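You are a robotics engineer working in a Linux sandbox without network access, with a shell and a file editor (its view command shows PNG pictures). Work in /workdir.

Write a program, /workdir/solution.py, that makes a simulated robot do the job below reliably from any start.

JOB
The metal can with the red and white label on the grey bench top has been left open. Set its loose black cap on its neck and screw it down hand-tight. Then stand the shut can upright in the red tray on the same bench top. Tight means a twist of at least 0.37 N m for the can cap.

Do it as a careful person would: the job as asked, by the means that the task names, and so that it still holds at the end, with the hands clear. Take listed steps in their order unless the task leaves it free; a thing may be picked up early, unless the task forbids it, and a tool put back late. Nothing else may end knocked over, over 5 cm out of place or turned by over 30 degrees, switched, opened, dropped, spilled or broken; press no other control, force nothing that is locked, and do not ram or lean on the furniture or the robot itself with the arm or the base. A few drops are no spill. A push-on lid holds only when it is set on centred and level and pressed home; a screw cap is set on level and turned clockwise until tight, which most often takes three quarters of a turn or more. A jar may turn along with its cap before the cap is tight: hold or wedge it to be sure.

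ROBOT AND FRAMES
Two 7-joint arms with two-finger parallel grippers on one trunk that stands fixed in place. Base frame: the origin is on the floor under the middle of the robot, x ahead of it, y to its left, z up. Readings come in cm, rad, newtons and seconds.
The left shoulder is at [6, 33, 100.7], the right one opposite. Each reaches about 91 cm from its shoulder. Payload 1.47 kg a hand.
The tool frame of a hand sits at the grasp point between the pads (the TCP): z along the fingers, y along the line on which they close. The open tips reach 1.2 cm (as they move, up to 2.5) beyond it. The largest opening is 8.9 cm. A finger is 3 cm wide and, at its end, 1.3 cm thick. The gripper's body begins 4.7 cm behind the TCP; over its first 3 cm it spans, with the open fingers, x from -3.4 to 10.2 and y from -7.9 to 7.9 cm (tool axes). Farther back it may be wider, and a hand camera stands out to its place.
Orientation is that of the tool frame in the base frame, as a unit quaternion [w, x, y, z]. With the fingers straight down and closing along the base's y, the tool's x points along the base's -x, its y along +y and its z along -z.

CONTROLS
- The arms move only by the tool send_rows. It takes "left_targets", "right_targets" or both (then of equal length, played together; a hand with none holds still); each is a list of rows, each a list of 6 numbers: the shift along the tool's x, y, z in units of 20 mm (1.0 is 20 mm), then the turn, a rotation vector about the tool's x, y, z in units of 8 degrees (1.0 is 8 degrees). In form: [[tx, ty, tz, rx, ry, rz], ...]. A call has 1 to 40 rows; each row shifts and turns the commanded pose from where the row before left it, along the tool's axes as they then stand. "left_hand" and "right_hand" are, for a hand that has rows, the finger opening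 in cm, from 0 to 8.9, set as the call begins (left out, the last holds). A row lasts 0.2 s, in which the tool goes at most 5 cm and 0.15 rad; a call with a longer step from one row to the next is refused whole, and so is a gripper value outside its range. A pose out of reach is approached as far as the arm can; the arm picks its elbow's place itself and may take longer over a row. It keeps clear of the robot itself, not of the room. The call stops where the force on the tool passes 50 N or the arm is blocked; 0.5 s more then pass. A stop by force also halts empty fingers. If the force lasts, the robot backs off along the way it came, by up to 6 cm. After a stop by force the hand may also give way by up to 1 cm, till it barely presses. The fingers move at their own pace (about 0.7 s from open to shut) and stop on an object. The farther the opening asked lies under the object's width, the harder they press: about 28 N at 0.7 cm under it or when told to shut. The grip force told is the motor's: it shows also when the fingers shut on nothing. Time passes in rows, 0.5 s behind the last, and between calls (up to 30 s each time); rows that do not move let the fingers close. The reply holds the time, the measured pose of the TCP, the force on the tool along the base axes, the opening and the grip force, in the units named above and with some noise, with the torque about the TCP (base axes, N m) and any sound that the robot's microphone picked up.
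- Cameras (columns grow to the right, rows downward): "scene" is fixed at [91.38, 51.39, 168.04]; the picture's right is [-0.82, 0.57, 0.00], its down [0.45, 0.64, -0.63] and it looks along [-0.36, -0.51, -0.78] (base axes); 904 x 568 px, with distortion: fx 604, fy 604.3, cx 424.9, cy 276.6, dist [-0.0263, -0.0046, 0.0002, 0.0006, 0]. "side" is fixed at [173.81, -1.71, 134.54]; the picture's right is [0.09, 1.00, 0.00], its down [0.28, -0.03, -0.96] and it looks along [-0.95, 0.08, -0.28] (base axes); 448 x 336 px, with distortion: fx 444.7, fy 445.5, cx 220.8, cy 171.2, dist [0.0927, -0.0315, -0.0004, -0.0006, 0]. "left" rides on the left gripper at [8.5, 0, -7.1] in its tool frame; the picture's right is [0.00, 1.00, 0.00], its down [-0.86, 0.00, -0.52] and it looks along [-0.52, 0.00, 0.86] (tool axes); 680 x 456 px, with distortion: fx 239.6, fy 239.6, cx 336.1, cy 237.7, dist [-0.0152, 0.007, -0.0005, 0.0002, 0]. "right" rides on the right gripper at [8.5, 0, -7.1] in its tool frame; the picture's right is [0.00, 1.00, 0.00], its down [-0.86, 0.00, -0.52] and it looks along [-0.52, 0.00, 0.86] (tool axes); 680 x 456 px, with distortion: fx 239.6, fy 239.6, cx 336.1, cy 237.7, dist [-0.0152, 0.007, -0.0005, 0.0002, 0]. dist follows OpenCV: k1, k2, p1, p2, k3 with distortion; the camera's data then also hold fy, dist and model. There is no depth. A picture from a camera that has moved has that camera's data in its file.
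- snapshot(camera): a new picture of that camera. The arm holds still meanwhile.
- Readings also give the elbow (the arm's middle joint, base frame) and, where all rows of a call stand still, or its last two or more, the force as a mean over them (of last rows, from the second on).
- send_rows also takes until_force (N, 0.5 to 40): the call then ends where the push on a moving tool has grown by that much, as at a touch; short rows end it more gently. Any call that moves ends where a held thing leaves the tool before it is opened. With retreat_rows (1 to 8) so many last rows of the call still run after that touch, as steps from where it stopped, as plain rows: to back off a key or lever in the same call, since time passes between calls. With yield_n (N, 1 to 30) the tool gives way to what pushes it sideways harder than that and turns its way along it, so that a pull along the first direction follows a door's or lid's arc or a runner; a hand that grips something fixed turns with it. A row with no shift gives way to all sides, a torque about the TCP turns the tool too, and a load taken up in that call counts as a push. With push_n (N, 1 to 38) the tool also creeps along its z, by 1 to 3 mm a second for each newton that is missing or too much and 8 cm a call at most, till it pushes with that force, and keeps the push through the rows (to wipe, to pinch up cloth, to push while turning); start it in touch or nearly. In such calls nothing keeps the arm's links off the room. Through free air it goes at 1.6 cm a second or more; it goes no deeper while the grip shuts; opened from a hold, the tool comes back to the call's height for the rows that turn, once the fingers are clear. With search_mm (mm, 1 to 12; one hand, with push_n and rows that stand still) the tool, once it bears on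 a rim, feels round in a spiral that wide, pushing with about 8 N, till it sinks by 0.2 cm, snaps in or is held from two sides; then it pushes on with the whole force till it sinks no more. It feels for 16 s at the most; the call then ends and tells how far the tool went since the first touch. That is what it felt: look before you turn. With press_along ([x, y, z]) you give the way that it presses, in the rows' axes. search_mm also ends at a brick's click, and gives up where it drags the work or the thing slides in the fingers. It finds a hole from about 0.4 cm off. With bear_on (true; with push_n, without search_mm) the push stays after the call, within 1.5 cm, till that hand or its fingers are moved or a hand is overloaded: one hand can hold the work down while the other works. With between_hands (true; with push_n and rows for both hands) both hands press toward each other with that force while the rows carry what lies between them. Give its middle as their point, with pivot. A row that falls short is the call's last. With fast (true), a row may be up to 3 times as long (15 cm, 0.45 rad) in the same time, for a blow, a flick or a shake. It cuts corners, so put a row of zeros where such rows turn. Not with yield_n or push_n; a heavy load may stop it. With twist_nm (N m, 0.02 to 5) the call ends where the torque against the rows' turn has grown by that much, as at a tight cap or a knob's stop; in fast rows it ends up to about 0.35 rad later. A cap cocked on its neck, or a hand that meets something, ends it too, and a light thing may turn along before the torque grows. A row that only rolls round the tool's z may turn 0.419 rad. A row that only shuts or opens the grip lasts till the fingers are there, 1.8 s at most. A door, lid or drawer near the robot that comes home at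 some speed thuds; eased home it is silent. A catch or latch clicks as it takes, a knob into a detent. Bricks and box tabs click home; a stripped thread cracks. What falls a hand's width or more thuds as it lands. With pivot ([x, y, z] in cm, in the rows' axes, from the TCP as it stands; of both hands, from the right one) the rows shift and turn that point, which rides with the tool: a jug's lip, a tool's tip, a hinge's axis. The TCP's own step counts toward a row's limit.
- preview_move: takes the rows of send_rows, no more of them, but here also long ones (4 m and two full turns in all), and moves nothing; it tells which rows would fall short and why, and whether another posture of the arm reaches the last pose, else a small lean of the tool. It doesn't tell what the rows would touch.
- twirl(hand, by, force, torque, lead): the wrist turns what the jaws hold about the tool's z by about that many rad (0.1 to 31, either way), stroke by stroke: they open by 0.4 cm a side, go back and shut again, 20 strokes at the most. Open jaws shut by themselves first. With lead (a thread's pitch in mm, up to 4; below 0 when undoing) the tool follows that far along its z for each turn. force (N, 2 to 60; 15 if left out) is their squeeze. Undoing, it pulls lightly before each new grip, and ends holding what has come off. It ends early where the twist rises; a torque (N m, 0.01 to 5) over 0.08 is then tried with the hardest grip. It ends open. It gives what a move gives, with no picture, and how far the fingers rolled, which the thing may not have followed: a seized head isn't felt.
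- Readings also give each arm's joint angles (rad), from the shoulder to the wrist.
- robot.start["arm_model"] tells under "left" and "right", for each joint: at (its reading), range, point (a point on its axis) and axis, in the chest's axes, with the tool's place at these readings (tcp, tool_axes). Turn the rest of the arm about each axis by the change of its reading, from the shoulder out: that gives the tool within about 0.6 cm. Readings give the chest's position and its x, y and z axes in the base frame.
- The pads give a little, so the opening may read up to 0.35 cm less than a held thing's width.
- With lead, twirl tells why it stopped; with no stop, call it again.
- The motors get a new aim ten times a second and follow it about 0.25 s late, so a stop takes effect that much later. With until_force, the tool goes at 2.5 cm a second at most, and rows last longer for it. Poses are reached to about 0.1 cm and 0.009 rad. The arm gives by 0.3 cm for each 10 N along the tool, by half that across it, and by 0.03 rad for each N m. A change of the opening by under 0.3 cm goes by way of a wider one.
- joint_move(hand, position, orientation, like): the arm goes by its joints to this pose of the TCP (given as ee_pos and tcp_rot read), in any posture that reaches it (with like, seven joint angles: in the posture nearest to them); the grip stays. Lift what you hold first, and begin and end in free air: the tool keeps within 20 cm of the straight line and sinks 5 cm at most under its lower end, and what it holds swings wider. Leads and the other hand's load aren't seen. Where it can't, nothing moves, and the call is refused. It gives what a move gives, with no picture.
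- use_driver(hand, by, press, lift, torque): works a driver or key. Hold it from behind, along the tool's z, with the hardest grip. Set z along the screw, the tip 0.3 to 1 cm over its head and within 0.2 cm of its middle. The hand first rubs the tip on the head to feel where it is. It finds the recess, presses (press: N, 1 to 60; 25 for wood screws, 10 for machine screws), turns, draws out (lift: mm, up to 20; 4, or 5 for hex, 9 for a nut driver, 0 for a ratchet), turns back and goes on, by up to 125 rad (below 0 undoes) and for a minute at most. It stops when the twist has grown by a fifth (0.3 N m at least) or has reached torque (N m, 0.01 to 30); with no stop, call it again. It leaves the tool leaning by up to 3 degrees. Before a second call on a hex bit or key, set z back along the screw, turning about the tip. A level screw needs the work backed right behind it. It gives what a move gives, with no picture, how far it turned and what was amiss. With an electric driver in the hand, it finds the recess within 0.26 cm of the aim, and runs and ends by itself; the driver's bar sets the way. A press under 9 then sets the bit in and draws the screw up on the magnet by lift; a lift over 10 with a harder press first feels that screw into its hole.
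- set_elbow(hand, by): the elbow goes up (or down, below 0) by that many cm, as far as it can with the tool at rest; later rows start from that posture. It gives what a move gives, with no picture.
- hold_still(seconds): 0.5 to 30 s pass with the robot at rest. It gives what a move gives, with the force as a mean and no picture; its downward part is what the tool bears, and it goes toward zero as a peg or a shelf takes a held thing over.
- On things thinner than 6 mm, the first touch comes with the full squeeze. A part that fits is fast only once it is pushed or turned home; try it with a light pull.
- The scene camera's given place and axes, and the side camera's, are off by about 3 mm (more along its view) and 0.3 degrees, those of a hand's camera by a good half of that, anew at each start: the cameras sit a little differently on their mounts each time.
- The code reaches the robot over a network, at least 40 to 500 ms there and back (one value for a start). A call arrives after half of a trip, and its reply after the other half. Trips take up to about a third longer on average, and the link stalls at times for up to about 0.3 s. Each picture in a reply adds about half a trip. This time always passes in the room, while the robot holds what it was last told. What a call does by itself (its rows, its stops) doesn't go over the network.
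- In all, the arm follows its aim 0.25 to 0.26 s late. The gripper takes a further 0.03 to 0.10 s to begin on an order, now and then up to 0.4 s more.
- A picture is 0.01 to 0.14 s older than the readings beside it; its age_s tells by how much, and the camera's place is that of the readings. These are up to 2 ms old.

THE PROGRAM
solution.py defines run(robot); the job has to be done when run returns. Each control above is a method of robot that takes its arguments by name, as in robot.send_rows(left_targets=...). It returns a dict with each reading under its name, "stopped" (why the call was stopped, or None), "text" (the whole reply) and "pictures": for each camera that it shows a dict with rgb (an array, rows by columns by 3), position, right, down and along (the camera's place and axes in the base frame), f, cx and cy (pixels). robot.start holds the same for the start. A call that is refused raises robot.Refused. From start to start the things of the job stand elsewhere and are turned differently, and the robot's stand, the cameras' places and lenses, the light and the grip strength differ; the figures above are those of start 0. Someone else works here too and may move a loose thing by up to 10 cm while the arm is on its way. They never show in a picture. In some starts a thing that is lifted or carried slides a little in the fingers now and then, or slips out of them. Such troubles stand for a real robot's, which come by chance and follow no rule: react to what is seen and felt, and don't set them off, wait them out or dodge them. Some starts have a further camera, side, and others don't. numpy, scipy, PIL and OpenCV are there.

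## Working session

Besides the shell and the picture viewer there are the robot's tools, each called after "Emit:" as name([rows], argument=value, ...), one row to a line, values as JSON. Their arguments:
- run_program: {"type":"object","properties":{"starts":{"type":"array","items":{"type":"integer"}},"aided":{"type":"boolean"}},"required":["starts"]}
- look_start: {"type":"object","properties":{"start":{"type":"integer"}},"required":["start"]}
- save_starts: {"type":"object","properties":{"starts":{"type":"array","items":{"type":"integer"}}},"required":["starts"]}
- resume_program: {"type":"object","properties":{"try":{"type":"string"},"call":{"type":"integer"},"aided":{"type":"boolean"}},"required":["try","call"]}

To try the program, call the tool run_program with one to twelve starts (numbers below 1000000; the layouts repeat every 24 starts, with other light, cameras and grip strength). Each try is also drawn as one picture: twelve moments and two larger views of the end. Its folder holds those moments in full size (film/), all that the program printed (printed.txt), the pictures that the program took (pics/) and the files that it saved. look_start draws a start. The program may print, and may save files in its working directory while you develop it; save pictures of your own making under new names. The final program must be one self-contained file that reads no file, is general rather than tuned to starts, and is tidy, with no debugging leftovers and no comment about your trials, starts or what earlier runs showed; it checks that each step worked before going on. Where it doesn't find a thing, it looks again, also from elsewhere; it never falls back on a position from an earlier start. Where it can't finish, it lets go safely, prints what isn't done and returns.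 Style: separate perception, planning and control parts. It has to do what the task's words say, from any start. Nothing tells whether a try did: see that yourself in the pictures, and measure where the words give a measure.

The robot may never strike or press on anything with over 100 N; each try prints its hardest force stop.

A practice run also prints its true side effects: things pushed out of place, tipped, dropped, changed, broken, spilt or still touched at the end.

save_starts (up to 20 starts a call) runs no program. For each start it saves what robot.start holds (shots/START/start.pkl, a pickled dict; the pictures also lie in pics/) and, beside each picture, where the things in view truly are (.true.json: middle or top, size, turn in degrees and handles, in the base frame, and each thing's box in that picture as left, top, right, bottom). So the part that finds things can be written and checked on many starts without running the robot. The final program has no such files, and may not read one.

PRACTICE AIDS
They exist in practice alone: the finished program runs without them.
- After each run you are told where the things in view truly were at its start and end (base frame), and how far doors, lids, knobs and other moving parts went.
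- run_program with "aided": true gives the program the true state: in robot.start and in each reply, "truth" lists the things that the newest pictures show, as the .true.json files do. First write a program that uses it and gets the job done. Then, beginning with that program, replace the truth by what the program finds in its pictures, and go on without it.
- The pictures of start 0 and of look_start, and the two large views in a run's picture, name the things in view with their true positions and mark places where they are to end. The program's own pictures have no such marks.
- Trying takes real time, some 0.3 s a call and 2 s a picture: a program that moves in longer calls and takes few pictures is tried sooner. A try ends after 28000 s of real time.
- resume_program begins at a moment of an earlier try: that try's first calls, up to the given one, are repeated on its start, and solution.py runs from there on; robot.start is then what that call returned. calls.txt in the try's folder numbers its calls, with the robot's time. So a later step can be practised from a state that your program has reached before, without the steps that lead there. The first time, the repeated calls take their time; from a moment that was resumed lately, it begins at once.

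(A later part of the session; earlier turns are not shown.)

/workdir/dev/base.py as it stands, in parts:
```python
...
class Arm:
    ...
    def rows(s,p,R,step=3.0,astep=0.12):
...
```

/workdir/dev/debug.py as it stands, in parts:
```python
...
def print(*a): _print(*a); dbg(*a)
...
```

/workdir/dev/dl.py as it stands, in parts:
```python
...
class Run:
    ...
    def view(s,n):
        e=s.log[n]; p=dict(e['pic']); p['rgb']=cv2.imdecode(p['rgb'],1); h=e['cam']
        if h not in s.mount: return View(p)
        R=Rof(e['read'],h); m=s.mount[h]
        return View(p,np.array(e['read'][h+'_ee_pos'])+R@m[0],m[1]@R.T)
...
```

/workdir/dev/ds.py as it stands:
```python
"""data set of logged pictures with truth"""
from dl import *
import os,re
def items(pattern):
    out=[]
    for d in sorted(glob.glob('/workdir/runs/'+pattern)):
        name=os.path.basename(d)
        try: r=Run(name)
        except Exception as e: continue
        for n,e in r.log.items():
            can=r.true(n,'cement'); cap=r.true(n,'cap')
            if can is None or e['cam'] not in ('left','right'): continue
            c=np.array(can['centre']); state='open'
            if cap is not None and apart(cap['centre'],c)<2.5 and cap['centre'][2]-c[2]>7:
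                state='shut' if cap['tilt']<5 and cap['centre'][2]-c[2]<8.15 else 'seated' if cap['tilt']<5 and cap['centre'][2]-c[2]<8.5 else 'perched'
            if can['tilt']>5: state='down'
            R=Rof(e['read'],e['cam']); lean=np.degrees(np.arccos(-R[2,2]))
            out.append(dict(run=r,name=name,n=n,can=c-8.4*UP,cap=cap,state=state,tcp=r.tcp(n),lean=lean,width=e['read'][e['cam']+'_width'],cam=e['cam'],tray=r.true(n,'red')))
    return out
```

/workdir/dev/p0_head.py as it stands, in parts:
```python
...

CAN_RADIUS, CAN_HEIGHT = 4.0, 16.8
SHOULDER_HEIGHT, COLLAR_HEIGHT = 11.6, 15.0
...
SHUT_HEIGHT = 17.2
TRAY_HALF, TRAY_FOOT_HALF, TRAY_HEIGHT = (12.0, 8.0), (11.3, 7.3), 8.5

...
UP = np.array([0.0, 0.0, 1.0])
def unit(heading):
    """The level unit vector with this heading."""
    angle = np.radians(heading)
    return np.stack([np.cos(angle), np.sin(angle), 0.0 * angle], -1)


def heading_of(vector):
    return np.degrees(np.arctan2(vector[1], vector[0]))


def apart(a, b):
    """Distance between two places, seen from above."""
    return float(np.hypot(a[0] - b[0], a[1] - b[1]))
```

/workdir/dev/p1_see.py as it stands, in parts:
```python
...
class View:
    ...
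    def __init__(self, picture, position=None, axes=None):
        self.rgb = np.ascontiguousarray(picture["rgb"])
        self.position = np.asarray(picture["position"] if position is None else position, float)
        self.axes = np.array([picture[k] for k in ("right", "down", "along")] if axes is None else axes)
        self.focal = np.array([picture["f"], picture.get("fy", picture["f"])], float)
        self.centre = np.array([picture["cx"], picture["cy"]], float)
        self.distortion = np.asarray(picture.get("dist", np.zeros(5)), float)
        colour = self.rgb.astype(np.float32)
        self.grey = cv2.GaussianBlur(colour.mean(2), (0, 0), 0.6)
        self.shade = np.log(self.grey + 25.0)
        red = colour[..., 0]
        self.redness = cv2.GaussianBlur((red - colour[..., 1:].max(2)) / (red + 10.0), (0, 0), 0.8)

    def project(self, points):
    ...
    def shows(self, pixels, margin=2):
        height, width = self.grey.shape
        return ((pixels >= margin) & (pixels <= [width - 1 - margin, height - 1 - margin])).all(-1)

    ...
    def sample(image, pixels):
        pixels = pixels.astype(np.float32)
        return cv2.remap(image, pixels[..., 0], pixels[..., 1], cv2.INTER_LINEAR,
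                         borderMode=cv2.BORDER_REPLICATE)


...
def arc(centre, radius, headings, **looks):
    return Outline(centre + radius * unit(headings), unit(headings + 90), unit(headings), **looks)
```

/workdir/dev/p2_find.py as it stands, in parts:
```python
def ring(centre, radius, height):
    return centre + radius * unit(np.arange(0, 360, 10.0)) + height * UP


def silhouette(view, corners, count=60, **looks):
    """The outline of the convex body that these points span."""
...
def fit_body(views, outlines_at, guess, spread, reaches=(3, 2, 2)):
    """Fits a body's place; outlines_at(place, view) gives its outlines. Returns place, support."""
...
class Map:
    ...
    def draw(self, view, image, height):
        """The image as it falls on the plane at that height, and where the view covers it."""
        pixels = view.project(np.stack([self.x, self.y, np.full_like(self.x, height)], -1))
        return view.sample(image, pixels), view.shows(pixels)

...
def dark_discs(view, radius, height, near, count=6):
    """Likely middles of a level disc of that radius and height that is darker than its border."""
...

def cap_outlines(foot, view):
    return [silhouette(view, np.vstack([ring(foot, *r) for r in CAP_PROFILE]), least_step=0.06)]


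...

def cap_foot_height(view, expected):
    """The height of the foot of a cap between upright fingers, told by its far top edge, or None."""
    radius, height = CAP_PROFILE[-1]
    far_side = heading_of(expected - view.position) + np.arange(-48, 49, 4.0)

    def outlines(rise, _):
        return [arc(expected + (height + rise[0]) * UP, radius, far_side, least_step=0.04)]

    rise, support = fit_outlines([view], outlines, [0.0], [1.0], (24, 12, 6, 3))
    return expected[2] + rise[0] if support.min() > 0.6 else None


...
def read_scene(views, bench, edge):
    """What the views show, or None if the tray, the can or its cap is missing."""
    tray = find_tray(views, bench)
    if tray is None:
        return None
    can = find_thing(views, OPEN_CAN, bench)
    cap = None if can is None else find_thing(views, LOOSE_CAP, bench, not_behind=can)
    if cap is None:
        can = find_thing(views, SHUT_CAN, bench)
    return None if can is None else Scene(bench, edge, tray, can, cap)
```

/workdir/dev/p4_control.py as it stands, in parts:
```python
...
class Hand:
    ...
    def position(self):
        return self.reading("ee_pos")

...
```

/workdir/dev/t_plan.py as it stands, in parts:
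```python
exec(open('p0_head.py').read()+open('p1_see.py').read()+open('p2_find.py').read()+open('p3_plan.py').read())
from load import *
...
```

View /workdir/pics/z.png

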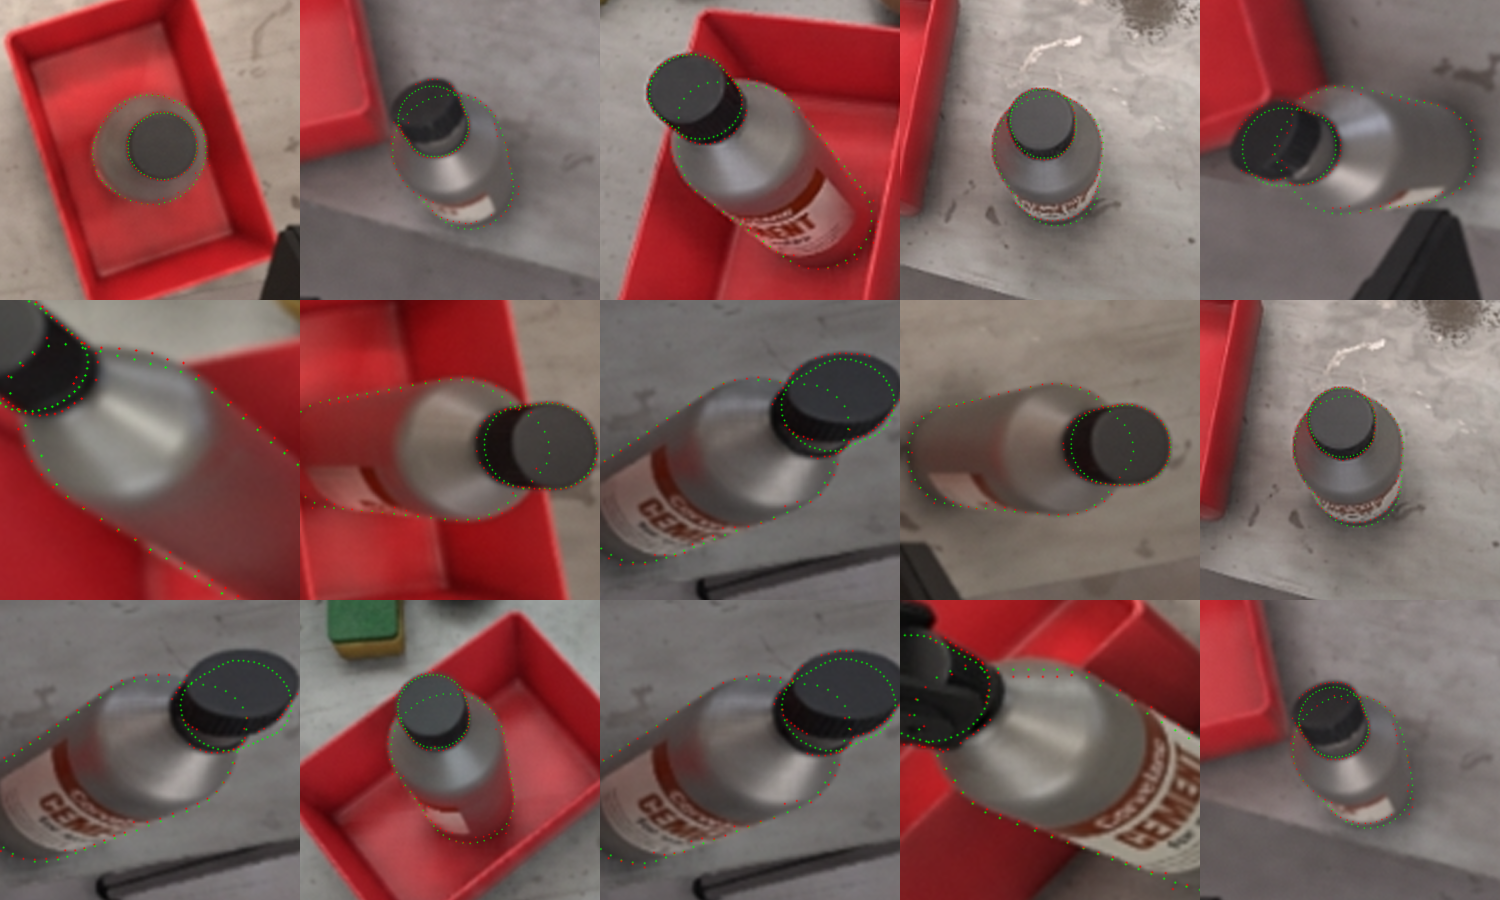

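```bash
cd /workdir/dev; sed -i 's/np.arccos(-R\[2,2\])/np.arccos(np.clip(-R[2,2],-1,1))/' ds.py; cat > v3.py <<'EOF'
from ds import *
I=items('01[37]_*')
import random; random.seed(2); random.shuffle(I)
ims=[]
for state in ('open','shut'):
  seen={}
  for i in I:
    if i['state']!=state or i['lean']<30 or i['width']<8.5: continue
    v=i['run'].view(i['n']); c=i['can']; d=np.linalg.norm(c+16*UP-v.position)
    if not v.shows(v.project(c+16*UP),30) or d>36 or seen.get((i['name'],i['tcp'][2]>112)): continue
    seen[i['name'],i['tcp'][2]>112]=1
    hd=heading_of(v.position-c)
    o=[arc(c+h*UP,r,hd+np.array([-30,0,30.])) for r,h in ((2.15,14.5),(2.15,15),(1.9,15.6),(1.85,16.8))]
    im=draw(v,o,(c+15.5*UP,int(4.5*240/d)),6,reach=0.6)
    ims.append(cv2.resize(im,(250,250),interpolation=cv2.INTER_AREA))
    if len(ims)%12==0: break
  while len(ims)%12: ims.append(0*ims[0])
cv2.imwrite('../pics/z.png',np.vstack([np.hstack(ims[k:k+6]) for k in (0,6,12,18)]))
EOF
python3 v3.py
```

```text
(no output)
```

View /workdir/pics/z.png

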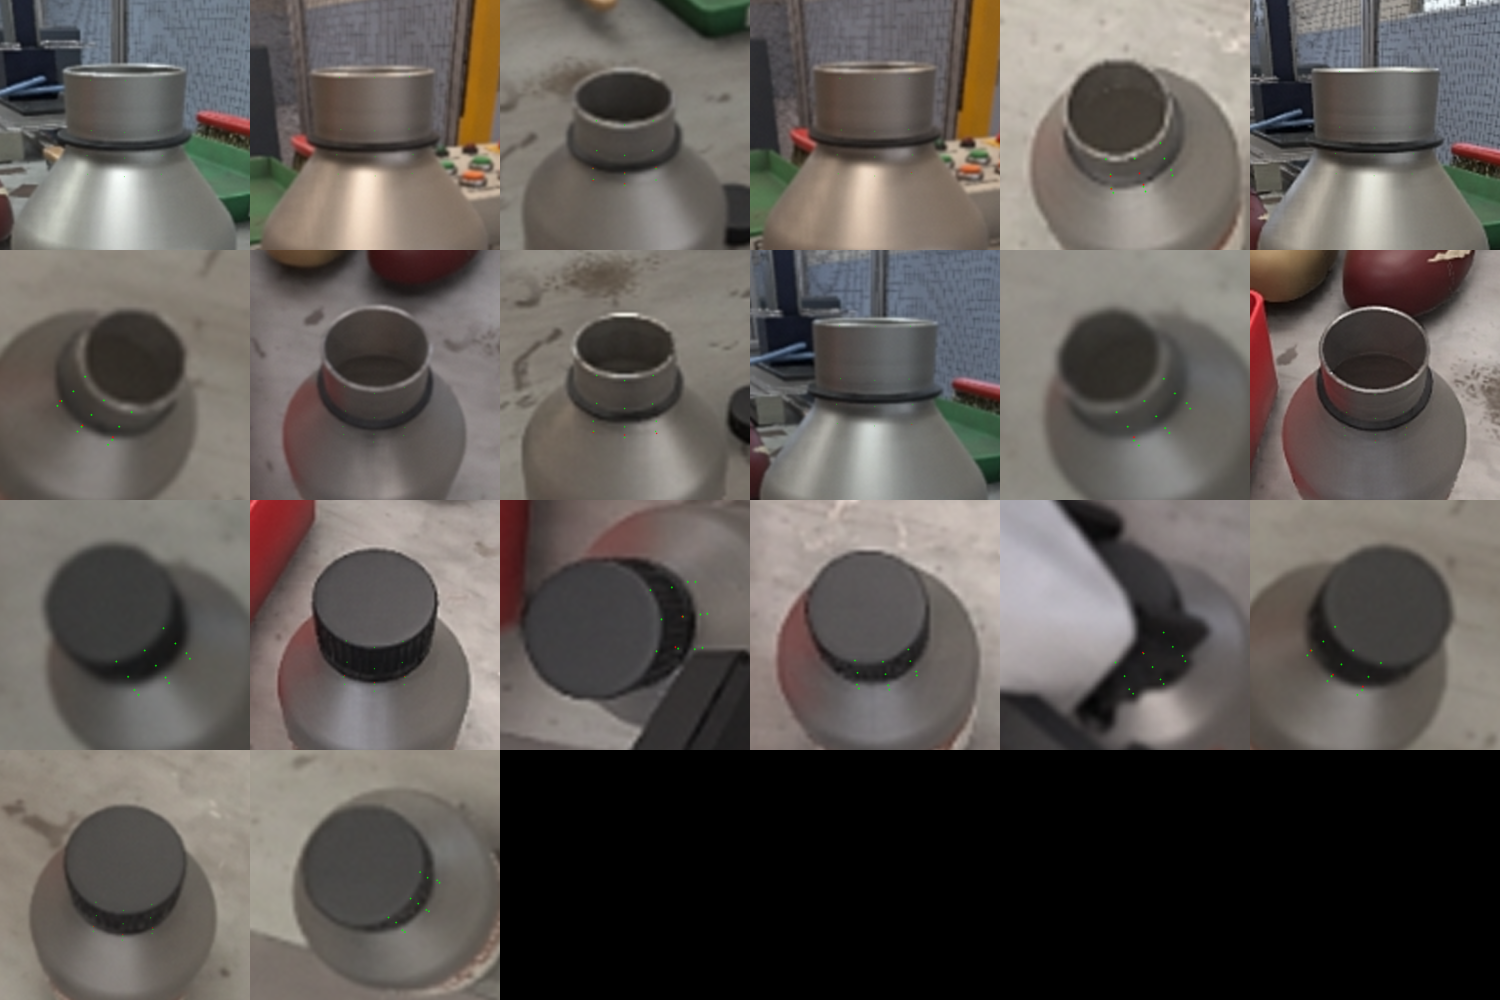

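```bash
cd /workdir/dev; cp p2_find.py p2_find.v2; python3 - <<'EOF'
s=open('p2_find.py').read()
a=s.index("def cap_outlines("); b=s.index("def cap_foot_height(")
s=s[:a]+'''def turned_body(foot, profile):
    return np.vstack([ring(foot, radius, height) for radius, height in profile])


def covered(view, corners, points):
    """Which of the points lie, in the picture, within the outline of a convex body."""
    hull = cv2.convexHull(view.project(corners).astype(np.float32))
    return np.array([cv2.pointPolygonTest(hull, tuple(pixel), True) > -1 for pixel in view.project(points)])


def near_side(view, centre, spread=50):
    return heading_of(view.position - centre) + np.linspace(-spread, spread, 21)


def can_body_outline(foot, view, top):
    """The outline of the can's body, as far as its top, given by a profile, doesn't hide it."""
    body = silhouette(view, turned_body(foot, BODY_PROFILE), contrast=0, least_step=0.015)
    free = ~covered(view, turned_body(foot, top), body.points)
    return replace(body, points=body.points[free], along=body.along[free], outward=body.outward[free])


def cap_outlines(foot, view):
    return [silhouette(view, turned_body(foot, CAP_PROFILE), least_step=0.06)]


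def open_can_outlines(foot, view):
    top, all_round = foot + CAN_HEIGHT * UP, np.arange(0, 360, 6.0)
    return [arc(top, MOUTH_RADIUS, all_round, least_step=0.03),
            arc(top, NECK_RADIUS + 0.04, all_round, contrast=-1),
            can_body_outline(foot, view, NECK_PROFILE)]


def open_can_side_outlines(foot, view):
    neck = silhouette(view, turned_body(foot, NECK_PROFILE), 40, contrast=0)
    upper = neck.points[:, 2] > foot[2] + NECK_PROFILE[0][1] + 0.05
    return [replace(neck, points=neck.points[upper], along=neck.along[upper], outward=neck.outward[upper]),
            can_body_outline(foot, view, NECK_PROFILE)]


def shut_can_outlines(foot, view):
    return [silhouette(view, turned_body(foot, SHUT_TOP_PROFILE), least_step=0.04),
            can_body_outline(foot, view, SHUT_TOP_PROFILE)]


def brightness(view, points):
    return float(np.median(view.sample(view.grey, view.project(points)[None])))


def wall_brightness(view, foot, radius, height):
    return brightness(view, foot + radius * unit(near_side(view, foot)) + height * UP)


def neck_brightness(view, foot):
    """How bright the can is where the cap goes, relative to its shoulder; None from straight above."""
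    if apart(view.position, foot) < 0.25 * (view.position[2] - foot[2] - CAN_HEIGHT):
        return None
    return wall_brightness(view, foot, 1.95, 16.1) / wall_brightness(view, foot, 3.0, 13.4)


def looks_black(view, foot):
    inside = min(wall_brightness(view, foot, CAP_RADIUS, 0.7), brightness(view, ring(foot, 1, CAP_HEIGHT)))
    return inside < 0.6 * brightness(view, ring(foot, CAP_RADIUS + 2.5, 0))


def looks_open(view, foot):
    mouth = brightness(view, ring(foot, 0.7, CAN_HEIGHT)) / brightness(view, ring(foot, 1.72, CAN_HEIGHT))
    return mouth < 0.8 and (neck_brightness(view, foot) or 1) > 0.5


def looks_shut(view, foot):
    return (neck_brightness(view, foot) or 0) < 0.5


@dataclass
class Looks:
    """How a thing is recognised: by a dark disc near its top, its outlines and its shades."""
    disc_radius: float
    disc_height: float
    outlines: object
    shades: object
    least_support: float


LOOSE_CAP = Looks(CAP_RADIUS, 1.0, cap_outlines, looks_black, 0.65)
OPEN_CAN = Looks(MOUTH_RADIUS, CAN_HEIGHT, open_can_outlines, looks_open, 0.5)
SHUT_CAN = Looks(CAP_RADIUS + 0.1, 16.2, shut_can_outlines, looks_shut, 0.55)


def sightings(view, looks, floor, near):
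    """The places at which one view seems to show the thing, each with its support."""
    for disc in dark_discs(view, looks.disc_radius, floor + looks.disc_height, near):
        reach = max(3, round(0.6 * view.focal[0] / np.linalg.norm(disc - view.position)))
        foot, support = fit_body([view], looks.outlines, disc - looks.disc_height * UP,
                                 [1, 1, 0.01], (reach, 3, 2))
        if support.mean() > looks.least_support and looks.shades(view, foot):
            yield foot, support.mean()


def find_thing(views, looks, floor, near=None):
    """The middle of the thing's foot, which stands at the height floor, or None.

    Where there is more than one view, at least two have to agree.
    """
    seen = [list(sightings(view, looks, floor, near)) for view in views]
    groups = [[max(close, key=lambda sighting: sighting[1]) for others in seen
               if (close := [other for other in others if apart(other[0], foot) < 1.5])]
              for own in seen for foot, _ in own]
    groups = [group for group in groups if len(group) >= min(2, len(views))]
    best = max(groups, key=lambda group: sum(support for _, support in group), default=None)
    return best and np.mean([foot for foot, _ in best], axis=0)


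def refine_can_from_side(view, guess, shut):
    """The can's place as seen from beside it, or None if it isn't near the guess."""
    foot, support = fit_body([view], shut_can_outlines if shut else open_can_side_outlines, guess,
                             [0.3, 0.3, 0.01], (8, 5, 3, 2))
    return foot if support.mean() > 0.45 else None


'''+s[b:]
s=s.replace("find_thing(views, LOOSE_CAP, bench, not_behind=can)","find_thing(views, LOOSE_CAP, bench)")
open('p2_find.py','w').write(s)
s=open('p0_head.py').read()
a=s.index("CAN_RADIUS, CAN_HEIGHT"); b=s.index("TRAY_HALF, TRAY_FOOT")
s=s[:a]+'''CAN_RADIUS, CAN_HEIGHT, SHUT_HEIGHT = 4.0, 16.8, 17.2
COLLAR_RADIUS, NECK_RADIUS, MOUTH_RADIUS = 2.15, 1.83, 1.6
CAP_RADIUS, CAP_HEIGHT = 2.1, 1.6
# Profiles of the round things: the radius and the height of each edge.
BODY_PROFILE = [(CAN_RADIUS, 0.6), (CAN_RADIUS, 11.6), (NECK_RADIUS, 15.0)]
NECK_PROFILE = [(NECK_RADIUS, 15.2), (NECK_RADIUS, CAN_HEIGHT)]
CAP_PROFILE = [(2.06, 0.0), (2.06, 1.4), (1.9, CAP_HEIGHT)]
SHUT_TOP_PROFILE = [(COLLAR_RADIUS, 14.95), (2.06, SHUT_HEIGHT - 0.2), (1.9, SHUT_HEIGHT)]
'''+s[b:]
open('p0_head.py','w').write(s)
EOF
cat > v4.py <<'EOF'
from ds import *
import collections,random
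I=items('01[37]_*'); random.seed(0); random.shuffle(I)
cnt=collections.Counter(); rows=collections.defaultdict(list)
for i in I:
    c=i['can']
    kind='survey' if i['tcp'][2]>112 and i['width']>8.5 else 'side' if i['lean']>50 and i['width']>8.5 and apart(i['tcp'],c)<16 else 'down' if i['lean']<5 and i['width']>8.5 else None
    if kind is None or i['state']=='down': continue
    key=(i['name'],i['state'],kind,round(i['lean']/20),i['cam'],round(i['tcp'][2]/4)); cnt[key]+=1
    if cnt[key]>3: continue
    v=i['run'].view(i['n'])
    if not v.shows(v.project(c+16*UP),10): continue
    if kind=='side':
        g=c+np.append(np.random.randn(2)*.25,0); f=refine_can_from_side(v,g,i['state']!='open'); hd=heading_of(c-v.position)
        rows[kind,i['state'],round(i['lean']/20)*20,round(apart(i['tcp'],c)/3)*3].append([np.nan]*2 if f is None else [(f-c)@unit(hd),(f-c)@unit(hd+90)])
    else:
        row=[]
        for L in (OPEN_CAN,SHUT_CAN):
            f,s=fit_body([v],L.outlines,c*[1,1,0]+80*UP,[1,1,.01],(4,3,2)); row+=[s[0][0],s[0][-1],s.mean(),L.shades(v,f),apart(f,c)]
        rows[kind,i['state']].append(row+[neck_brightness(v,c) or np.nan])
for k in sorted(rows):
    a=np.array(rows[k],float); print(k,len(a),'nan',np.isnan(a[:,0]).sum())
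    for q in (0,10,50,90,100): print('    ',q,np.nanpercentile(a,q,axis=0))
EOF
python3 v4.py 2>&1 | grep -v Warn
```

```text
  return fnb._ureduce(a,
('down', 'open') 19 nan 0
     0 [0.78 0.58 0.71 1.   0.01 0.   0.6  0.42 1.   0.01  nan]
     10 [0.82 0.75 0.75 1.   0.02 0.   0.75 0.46 1.   0.03  nan]
     50 [0.9  0.93 0.79 1.   0.06 0.02 0.95 0.5  1.   0.1   nan]
     90 [0.95 0.97 0.81 1.   0.12 0.26 1.   0.52 1.   0.14  nan]
     100 [0.97 1.   0.83 1.   0.12 0.3  1.   0.57 1.   0.21  nan]
('down', 'perched') 3 nan 0
     0 [0.1  0.73 0.31 0.   0.06 0.1  0.75 0.42 1.   0.07  nan]
     10 [0.1  0.74 0.31 0.   0.07 0.11 0.75 0.43 1.   0.07  nan]
     50 [0.1  0.75 0.31 0.   0.1  0.15 0.75 0.46 1.   0.08  nan]
     90 [0.14 0.76 0.32 0.   0.11 0.16 0.8  0.48 1.   0.09  nan]
     100 [0.15 0.77 0.32 0.   0.11 0.17 0.82 0.48 1.   0.1   nan]
('down', 'seated') 1 nan 0
     0 [0.   0.73 0.27 0.   0.   0.55 0.95 0.75 1.   0.08  nan]
     10 [0.   0.73 0.27 0.   0.   0.55 0.95 0.75 1.   0.08  nan]
     50 [0.   0.73 0.27 0.   0.   0.55 0.95 0.75 1.   0.08  nan]
     90 [0.   0.73 0.27 0.   0.   0.55 0.95 0.75 1.   0.08  nan]
     100 [0.   0.73 0.27 0.   0.   0.55 0.95 0.75 1.   0.08  nan]
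('side', 'open', 60, 6) 1 nan 0
     0 [ 0.04 -0.02]
     10 [ 0.04 -0.02]
     50 [ 0.04 -0.02]
     90 [ 0.04 -0.02]
     100 [ 0.04 -0.02]
('side', 'open', 60, 9) 6 nan 0
     0 [-0.22 -0.17]
     10 [-0.16 -0.11]
     50 [-0.05 -0.03]
     90 [0.07 0.01]
     100 [0.11 0.02]
('side', 'open', 60, 12) 6 nan 0
     0 [-0.1  -0.06]
     10 [-0.08 -0.05]
     50 [0.   0.01]
     90 [0.04 0.06]
     100 [0.04 0.09]
('side', 'open', 80, 9) 22 nan 0
     0 [-0.46 -0.08]
     10 [-0.14 -0.04]
     50 [-0. -0.]
     90 [0.07 0.03]
     100 [0.14 0.11]
('side', 'open', 80, 15) 22 nan 0
     0 [-0.4  -0.09]
     10 [-0.35 -0.05]
     50 [-0.16  0.02]
     90 [-0.03  0.1 ]
     100 [0.05 0.13]
('side', 'perched', 80, 9) 3 nan 0
     0 [-0.04 -0.04]
     10 [-0.04 -0.04]
     50 [-0.   -0.02]
     90 [0.3  0.03]
     100 [0.38 0.04]
('side', 'perched', 80, 12) 1 nan 0
     0 [0.2 0.1]
     10 [0.2 0.1]
     50 [0.2 0.1]
     90 [0.2 0.1]
     100 [0.2 0.1]
('side', 'perched', 80, 15) 2 nan 0
     0 [0.2  0.05]
     10 [0.21 0.06]
     50 [0.22 0.07]
     90 [0.23 0.08]
     100 [0.24 0.09]
('side', 'seated', 80, 9) 1 nan 0
     0 [0.36 0.12]
     10 [0.36 0.12]
     50 [0.36 0.12]
     90 [0.36 0.12]
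     100 [0.36 0.12]
('side', 'seated', 80, 15) 1 nan 0
     0 [0.3  0.16]
     10 [0.3  0.16]
     50 [0.3  0.16]
     90 [0.3  0.16]
     100 [0.3  0.16]
('side', 'shut', 60, 6) 1 nan 0
     0 [0.04 0.01]
     10 [0.04 0.01]
     50 [0.04 0.01]
     90 [0.04 0.01]
     100 [0.04 0.01]
('side', 'shut', 60, 9) 2 nan 0
     0 [0.07 0.01]
     10 [0.08 0.02]
     50 [0.15 0.04]
     90 [0.21 0.06]
     100 [0.23 0.07]
('side', 'shut', 60, 12) 2 nan 0
     0 [0.06 0.  ]
     10 [0.06 0.01]
     50 [0.08 0.04]
     90 [0.1  0.07]
     100 [0.1  0.08]
('survey', 'open') 61 nan 0
     0 [0.92 0.54 0.62 1.   0.02 0.38 0.55 0.49 0.   0.05 0.52]
     10 [1.   0.61 0.7  1.   0.05 0.43 0.62 0.55 0.   0.09 0.54]
     50 [1.   0.75 0.75 1.   0.12 0.5  0.73 0.61 0.   0.18 0.58]
     90 [1.   0.82 0.81 1.   0.23 0.57 0.86 0.7  0.   0.32 0.63]
     100 [1.   0.9  0.92 1.   0.51 0.77 0.92 0.81 0.   0.63 0.66]
('survey', 'perched') 6 nan 0
     0 [0.   0.44 0.25 0.   0.04 0.4  0.55 0.48 0.   0.11 0.17]
     10 [0.   0.46 0.27 0.   0.07 0.41 0.59 0.51 0.   0.15 0.19]
     50 [0.11 0.51 0.28 0.   0.17 0.46 0.66 0.57 0.5  0.31 0.54]
     90 [0.26 0.76 0.31 0.   0.33 0.61 0.76 0.65 1.   0.39 0.59]
     100 [0.28 0.79 0.33 0.   0.37 0.62 0.76 0.69 1.   0.39 0.6 ]
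('survey', 'seated') 5 nan 0
     0 [0.   0.69 0.43 0.   0.14 0.62 0.73 0.68 1.   0.15 0.16]
     10 [0.   0.71 0.44 0.   0.14 0.72 0.73 0.73 1.   0.16 0.17]
     50 [0.02 0.73 0.48 0.   0.17 0.93 0.76 0.84 1.   0.18 0.28]
     90 [0.2  0.89 0.55 0.   0.26 0.98 0.87 0.91 1.   0.29 0.39]
     100 [0.28 0.9  0.58 0.   0.29 1.   0.9  0.92 1.   0.33 0.42]
('survey', 'shut') 29 nan 0
     0 [0.   0.26 0.18 0.   0.03 0.13 0.25 0.28 0.   0.03 0.14]
     10 [0.   0.47 0.32 0.   0.06 0.3  0.41 0.47 1.   0.08 0.16]
     50 [0.   0.65 0.39 0.   0.21 0.73 0.65 0.68 1.   0.28 0.21]
     90 [0.24 0.74 0.46 0.   0.47 0.98 0.74 0.82 1.   0.55 0.31]
     100 [0.3  0.8  0.51 0.   0.85 1.   0.9  0.94 1.   1.18 0.48]
```

```bash
cd /workdir/dev; sed -i 's/(neck_brightness(view, foot) or 1) > 0.5/(neck_brightness(view, foot) or 1) > 0.4/; s/(neck_brightness(view, foot) or 0) < 0.5/(neck_brightness(view, foot) or 0) < 0.45/' p2_find.py; cat > v5.py <<'EOF'
from ds import *
I=[i for i in items('01[37]_*') if i['state']=='shut' and i['tcp'][2]>112 and i['width']>8.5]
out=[]
for i in I:
    v=i['run'].view(i['n']); c=i['can']
    if not v.shows(v.project(c+16*UP),10): continue
    f,s=fit_body([v],SHUT_CAN.outlines,c*[1,1,0]+80*UP,[1,1,.3],(4,3,2))
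    d=np.linalg.norm(c+14*UP-v.position); im=draw(v,shut_can_outlines(f,v),(c+14*UP,int(7*240/d)),5,2)
    im=cv2.resize(im,(300,300),interpolation=cv2.INTER_AREA); cv2.putText(im,f"{i['name'][4:]} {i['n']} {s[0]}",(3,15),0,.5,(0,255,255))
    out.append((s[0][0],im))
out.sort(key=lambda o:o[0]); ims=[o[1] for o in out[:15]]; print(np.array([o[0] for o in out]))
cv2.imwrite('../pics/z.png',np.vstack([np.hstack(ims[k:k+5]) for k in (0,5,10)]))
EOF
python3 v5.py
```

```text
[0.13 0.18 0.2  0.28 0.3  0.3  0.35 0.45 0.52 0.63 0.67 0.67 0.67 0.67 0.7  0.7  0.72 0.73 0.75 0.78 0.78 0.88 0.9  0.92 0.92 0.93 0.93 0.95 0.95
 0.97 0.98 0.98 0.98 1.   1.   1.   1.   1.   1.   1.   1.   1.   1.   1.   1.   1.   1.   1.   1.   1.  ]
```

View /workdir/pics/z.png

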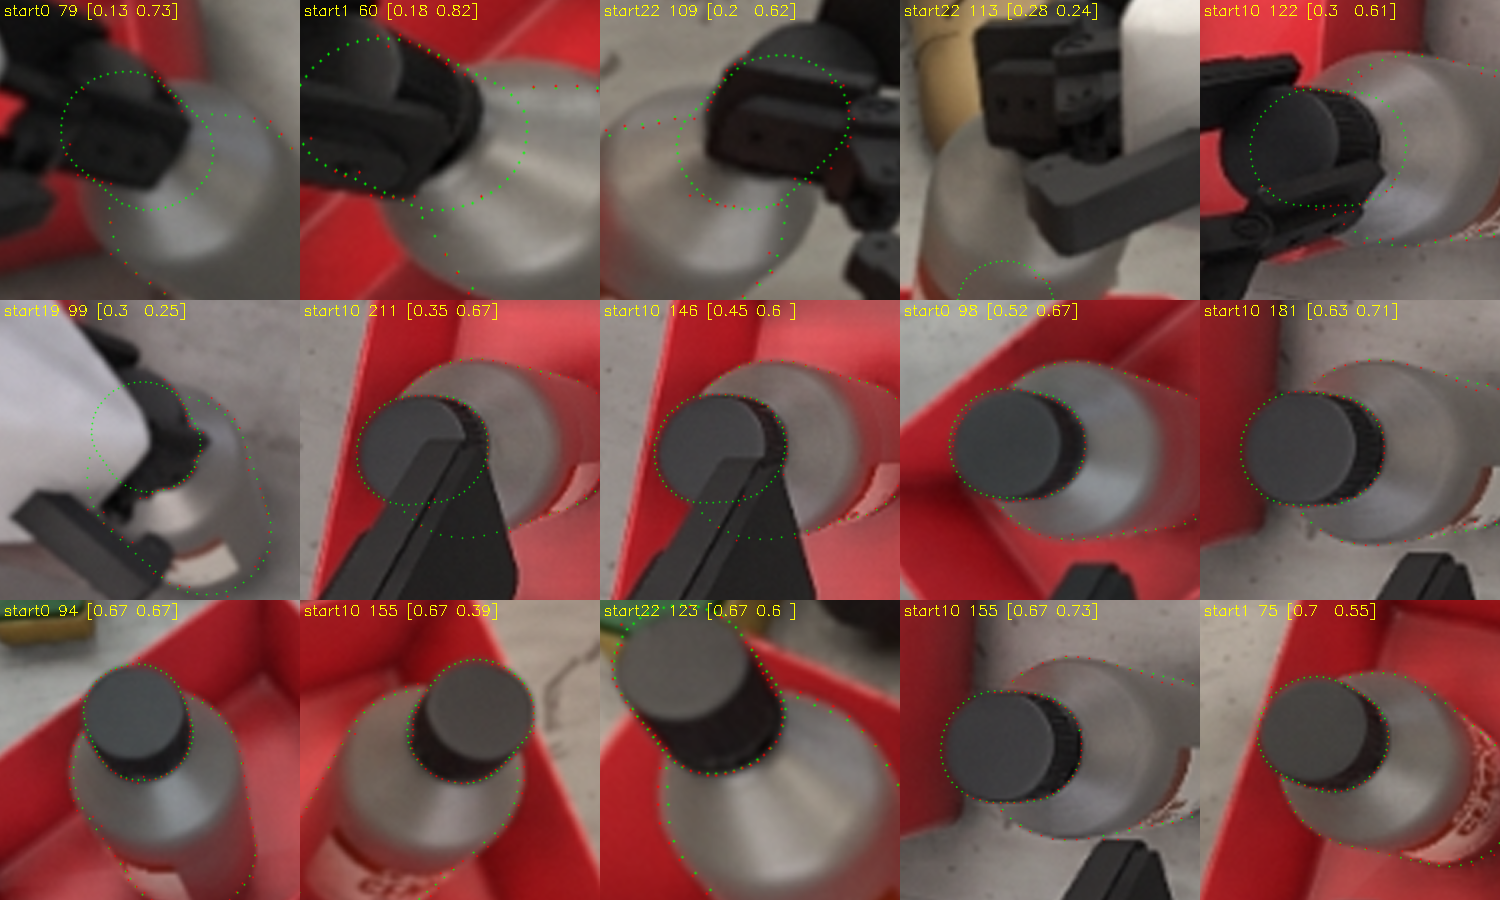

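```bash
cd /workdir/dev; cat t_find2.py; python3 - <<'EOF'
s=open('p1_see.py').read()
s=s.replace('''        self.grey = cv2.GaussianBlur(colour.mean(2), (0, 0), 0.6)
''','''        self.grey = cv2.GaussianBlur(colour, (0, 0), 0.6).max(2)   # red counts as bright
''')
open('p1_see.py','w').write(s)
EOF
cat > t_survey.py <<'EOF'
from ds import *
import collections,time
from multiprocessing import Pool
VP=[((54,-20),(54,24)),((66,-32),(66,12)),((72,-8),(66,36))]
def work(name):
    I={i['n']:i for i in items(name)}; out=[]; cnt=collections.Counter()
    for n,i in I.items():
        j=I.get(n+1)
        if not j or i['cam']!='right' or j['cam']!='left' or i['tcp'][2]<112 or j['tcp'][2]<112: continue
        k=[k for k,(a,b) in enumerate(VP) if apart(a,i['tcp'])<1 and apart(b,j['tcp'])<1]
        if not k: continue
        key=(k[0],j['state'],tuple(np.round(j['can']/3)),j['cap'] and tuple(np.round(np.array(j['cap']['centre'])/3))); cnt[key]+=1
        if cnt[key]>1: continue
        V=[i['run'].view(n),i['run'].view(n+1)]; c=j['can']; o=f"{name} {n} vp{k[0]} {j['state']:7} can {c.round()} "
        for nm,L,t in (('O',OPEN_CAN,c),('S',SHUT_CAN,c),('C',LOOSE_CAP,j['cap'] and np.array(j['cap']['centre']))):
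            S=[list(sightings(v,L,80,None)) for v in V]; f=find_thing(V,L,80) if all(S) else None
            o+=f"| {nm} "+'/'.join(','.join(f"{s:.2f}"+('' if t is not None and apart(p,t)<1.5 else '!') for p,s in row) or '-' for row in S)+(f" e={apart(f,t):.2f} " if f is not None and t is not None else ' FOUND ' if f is not None else ' ')
        out.append(o)
    return out
if __name__=='__main__':
    names=[os.path.basename(d) for p in sys.argv[1:] for d in sorted(glob.glob('/workdir/runs/'+p))]
    with Pool(2) as p:
        for o in p.imap(work,names): print('\n'.join(o))
EOF
OMP_NUM_THREADS=1 python3 t_survey.py '013_*' '017_*'
```

```text
from t_find import *
import sys
for name,fn,r,h in(('can',open_can_outlines,MOUTH_RADIUS,CAN_HEIGHT),('cap',cap_outlines,CAP_RADIUS,1.0))[:1]:
  for key in (('over','right'),('over','left'),('can','right')):
    for n,d in D.items():
        V=prep(d); T=d[-1]['truth']
        true=np.array(T['empty cement can']['centre'])-[0,0,8.4] if name=='can' else np.array(T['can cap']['centre'])-[0,0,.8]
        o=[];v=V[key]
        for c in dark_discs(v,r,80+h,None):
            p,s=fit_body([v],fn,c-h*UP,[1,1,.05])
            o.append((apart(p,true)<1,p-true,s.max(0),darkness(v,p+h*UP,r)))
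        good=[i for i,x in enumerate(o) if x[0]]; bad=[x for x in o if not x[0]]
        b=max(bad,key=lambda x:x[2].mean())
        print(n[-2:],name,*key,good, *([o[good[0]][1][:2],o[good[0]][2],round(o[good[0]][3],2)] if good else []),'| worst',b[2],round(b[3],2))
013_start0 5 vp0 open    can [78. -6. 80.] | O 0.72/0.74 e=0.11 | S -/- | C 1.00/0.75 e=0.07 
013_start0 23 vp0 open    can [66. -6. 80.] | O 0.71/0.74 e=0.05 | S -/- | C 1.00,0.75!/- 
013_start0 70 vp0 shut    can [66. -6. 80.] | O -/- | S 0.73/0.81 e=0.11 | C -/- 
013_start0 93 vp0 shut    can [73. 28. 80.] | O -/- | S -/0.86 | C -/- 
013_start0 97 vp1 shut    can [73. 28. 80.] | O -/- | S -/0.77 | C -/- 
013_start1 5 vp0 open    can [ 58. -12.  80.] | O 0.91/0.82 e=0.11 | S -/- | C 1.00/1.00 e=0.20 
013_start1 50 vp0 shut    can [ 58. -11.  80.] | O -/- | S -/0.77 | C -/- 
013_start1 74 vp0 shut    can [65. 38. 80.] | O -/- | S -/0.82 | C -/- 
013_start10 5 vp0 open    can [ 73. -10.  80.] | O 0.73/0.69 e=0.11 | S -/- | C 1.00,0.70!/1.00 e=0.14 
013_start10 27 vp0 open    can [ 73. -10.  80.] | O 0.73/0.68 e=0.09 | S -/- | C 1.00,0.68!/1.00 e=0.06 
013_start10 43 vp0 open    can [ 74. -10.  80.] | O 0.73/0.68 e=0.15 | S -/- | C 1.00/1.00 e=0.08 
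013_start10 62 vp0 open    can [ 64. -15.  80.] | O 0.86/0.72 e=0.09 | S -/- | C 1.00/- 
013_start10 109 vp0 shut    can [ 64. -15.  80.] | O -/- | S -/- | C -/- 
013_start10 113 vp1 shut    can [ 64. -15.  80.] | O -/- | S 0.78/0.65 e=0.13 | C -/- 
013_start10 138 vp0 shut    can [70.  7. 80.] | O -/- | S 0.84/0.74 e=0.29 | C -/- 
013_start10 142 vp1 shut    can [70.  7. 80.] | O -/- | S 0.61,0.58!/0.93 e=0.33 | C -/- 
013_start10 146 vp2 shut    can [70.  7. 80.] | O -/- | S -/0.84 | C -/- 
013_start19 5 vp0 open    can [ 73. -10.  80.] | O 0.61/0.72 e=0.11 | S -/- | C 1.00,0.73!/- 
013_start19 40 vp0 open    can [ 65. -10.  80.] | O 0.73/0.75 e=0.06 | S -/- | C 1.00,0.70!/- 
013_start19 89 vp0 shut    can [ 64. -10.  80.] | O -/- | S 0.75/0.66 e=0.18 | C -/- 
013_start19 108 vp0 down    can [77. -6. -4.] | O -/- | S -/- | C -/- 
013_start19 112 vp1 down    can [77. -6. -4.] | O -/- | S -/- | C -/- 
013_start19 117 vp2 down    can [77. -6. -4.] | O -/- | S -/- | C -/- 
013_start22 5 vp0 open    can [78. -8. 80.] | O 0.65/0.70 e=0.05 | S -/- | C 1.00/1.00 e=0.09 
013_start22 27 vp0 open    can [78. -8. 80.] | O 0.66/0.71 e=0.12 | S -/- | C 1.00,0.70!/1.00 e=0.22 
013_start22 45 vp0 open    can [ 71. -27.  80.] | O 0.74/0.67 e=0.16 | S -/- | C 1.00,0.68!/- 
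013_start22 99 vp0 shut    can [ 71. -27.  80.] | O -/- | S 0.84/- | C -/- 
013_start22 123 vp0 shut    can [81. 11. 80.] | O -/- | S -/0.90 | C -/- 
013_start4 5 vp0 open    can [88. -2. 80.] | O 0.74/0.72 e=0.32 | S 0.60/- | C 1.00/1.00 e=0.27 
013_start4 24 vp0 open    can [ 66. -30.  80.] | O 0.78/- | S -/- | C 1.00/1.00 e=0.23 
017_start10 5 vp0 open    can [ 73. -10.  80.] | O 0.74/0.74 e=0.16 | S -/- | C 1.00,0.70!/1.00 e=0.18 
017_start10 28 vp0 open    can [ 73. -10.  80.] | O 0.71/0.71 e=0.09 | S -/- | C 1.00/1.00 e=0.12 
017_start10 49 vp0 open    can [ 65. -15.  80.] | O 0.80/0.68 e=0.13 | S -/- | C 1.00/- 
017_start10 112 vp0 seated  can [ 66. -14.  80.] | O -/- | S 0.82/- | C -/- 
017_start10 116 vp1 seated  can [ 66. -14.  80.] | O -/- | S 0.77/0.87 e=0.17 | C -/- 
017_start10 120 vp2 seated  can [ 66. -14.  80.] | O -/- | S 0.96/- | C -/- 
017_start10 151 vp0 shut    can [ 66. -14.  80.] | O -/- | S 0.85/- | C -/- 
017_start10 155 vp1 shut    can [ 66. -14.  80.] | O -/- | S 0.80/0.80 e=0.17 | C -/- 
017_start10 177 vp0 shut    can [ 66. -14.  80.] | O -/- | S 0.84/0.61 e=0.17 | C -/- 
017_start10 181 vp1 shut    can [ 66. -14.  80.] | O -/- | S 0.85/0.78 e=0.11 | C -/- 
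017_start10 203 vp0 shut    can [69.  6. 80.] | O -/- | S 0.80/0.76 e=0.32 | C -/- 
017_start10 207 vp1 shut    can [69.  6. 80.] | O -/- | S 0.72,0.59!/0.93 e=0.43 | C -/- 
017_start10 211 vp2 shut    can [69.  6. 80.] | O -/- | S -/0.82 | C -/- 
017_start12 5 vp0 open    can [84. -1. 80.] | O 0.79/0.70 e=0.13 | S -/- | C 1.00/1.00 e=0.10 
017_start12 28 vp0 open    can [65. -4. 80.] | O 0.77/0.78 e=0.07 | S -/- | C 1.00/- 
017_start12 433 vp0 open    can [65. -4. 80.] | O 0.78/0.73 e=0.09 | S -/- | C 0.92,0.73!/- 
017_start19 5 vp0 open    can [ 73. -10.  80.] | O 0.64/0.70 e=0.14 | S -/- | C 1.00,0.73!/0.80 e=0.14 
017_start19 28 vp0 open    can [ 65. -10.  80.] | O 0.70/0.75 e=0.14 | S -/- | C 1.00,0.68!/- 
017_start19 95 vp0 open    can [ 65. -10.  80.] | O 0.68/0.76 e=0.25 | S -/- | C 1.00/- 
017_start19 236 vp0 perched can [ 65. -10.  80.] | O -/- | S -/- | C -/- 
017_start19 240 vp1 perched can [ 65. -10.  80.] | O -/- | S -/- | C -/- 
017_start19 316 vp2 perched can [ 65. -10.  80.] | O -/- | S -/- | C -/- 
017_start2 5 vp0 open    can [76. -1. 80.] | O 0.73/0.76 e=0.13 | S -/- | C 1.00/1.00 e=0.24 
017_start2 29 vp0 open    can [ 68. -11.  80.] | O 0.76/0.77 e=0.05 | S -/- | C 1.00/- 
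017_start2 594 vp0 open    can [ 68. -12.  80.] | O 0.79/0.74 e=0.13 | S -/- | C 1.00/- 
017_start3 5 vp0 open    can [77.  9. 80.] | O 0.78/0.84 e=0.20 | S -/- | C 1.00/1.00 e=0.19 
017_start3 27 vp0 open    can [63. -1. 80.] | O 0.79/0.82 e=0.12 | S -/- | C 1.00,0.67!/- 
017_start3 330 vp0 open    can [63. -0. 80.] | O 0.77/0.83 e=0.13 | S -/- | C 1.00,0.70!/0.68 e=0.82 
017_start4 5 vp0 open    can [88. -2. 80.] | O 0.71/0.73 e=0.31 | S 0.57/- | C 1.00/1.00 e=0.27 
017_start4 27 vp0 open    can [ 67. -30.  80.] | O 0.73/- | S -/- | C 1.00/1.00 e=0.26 
```

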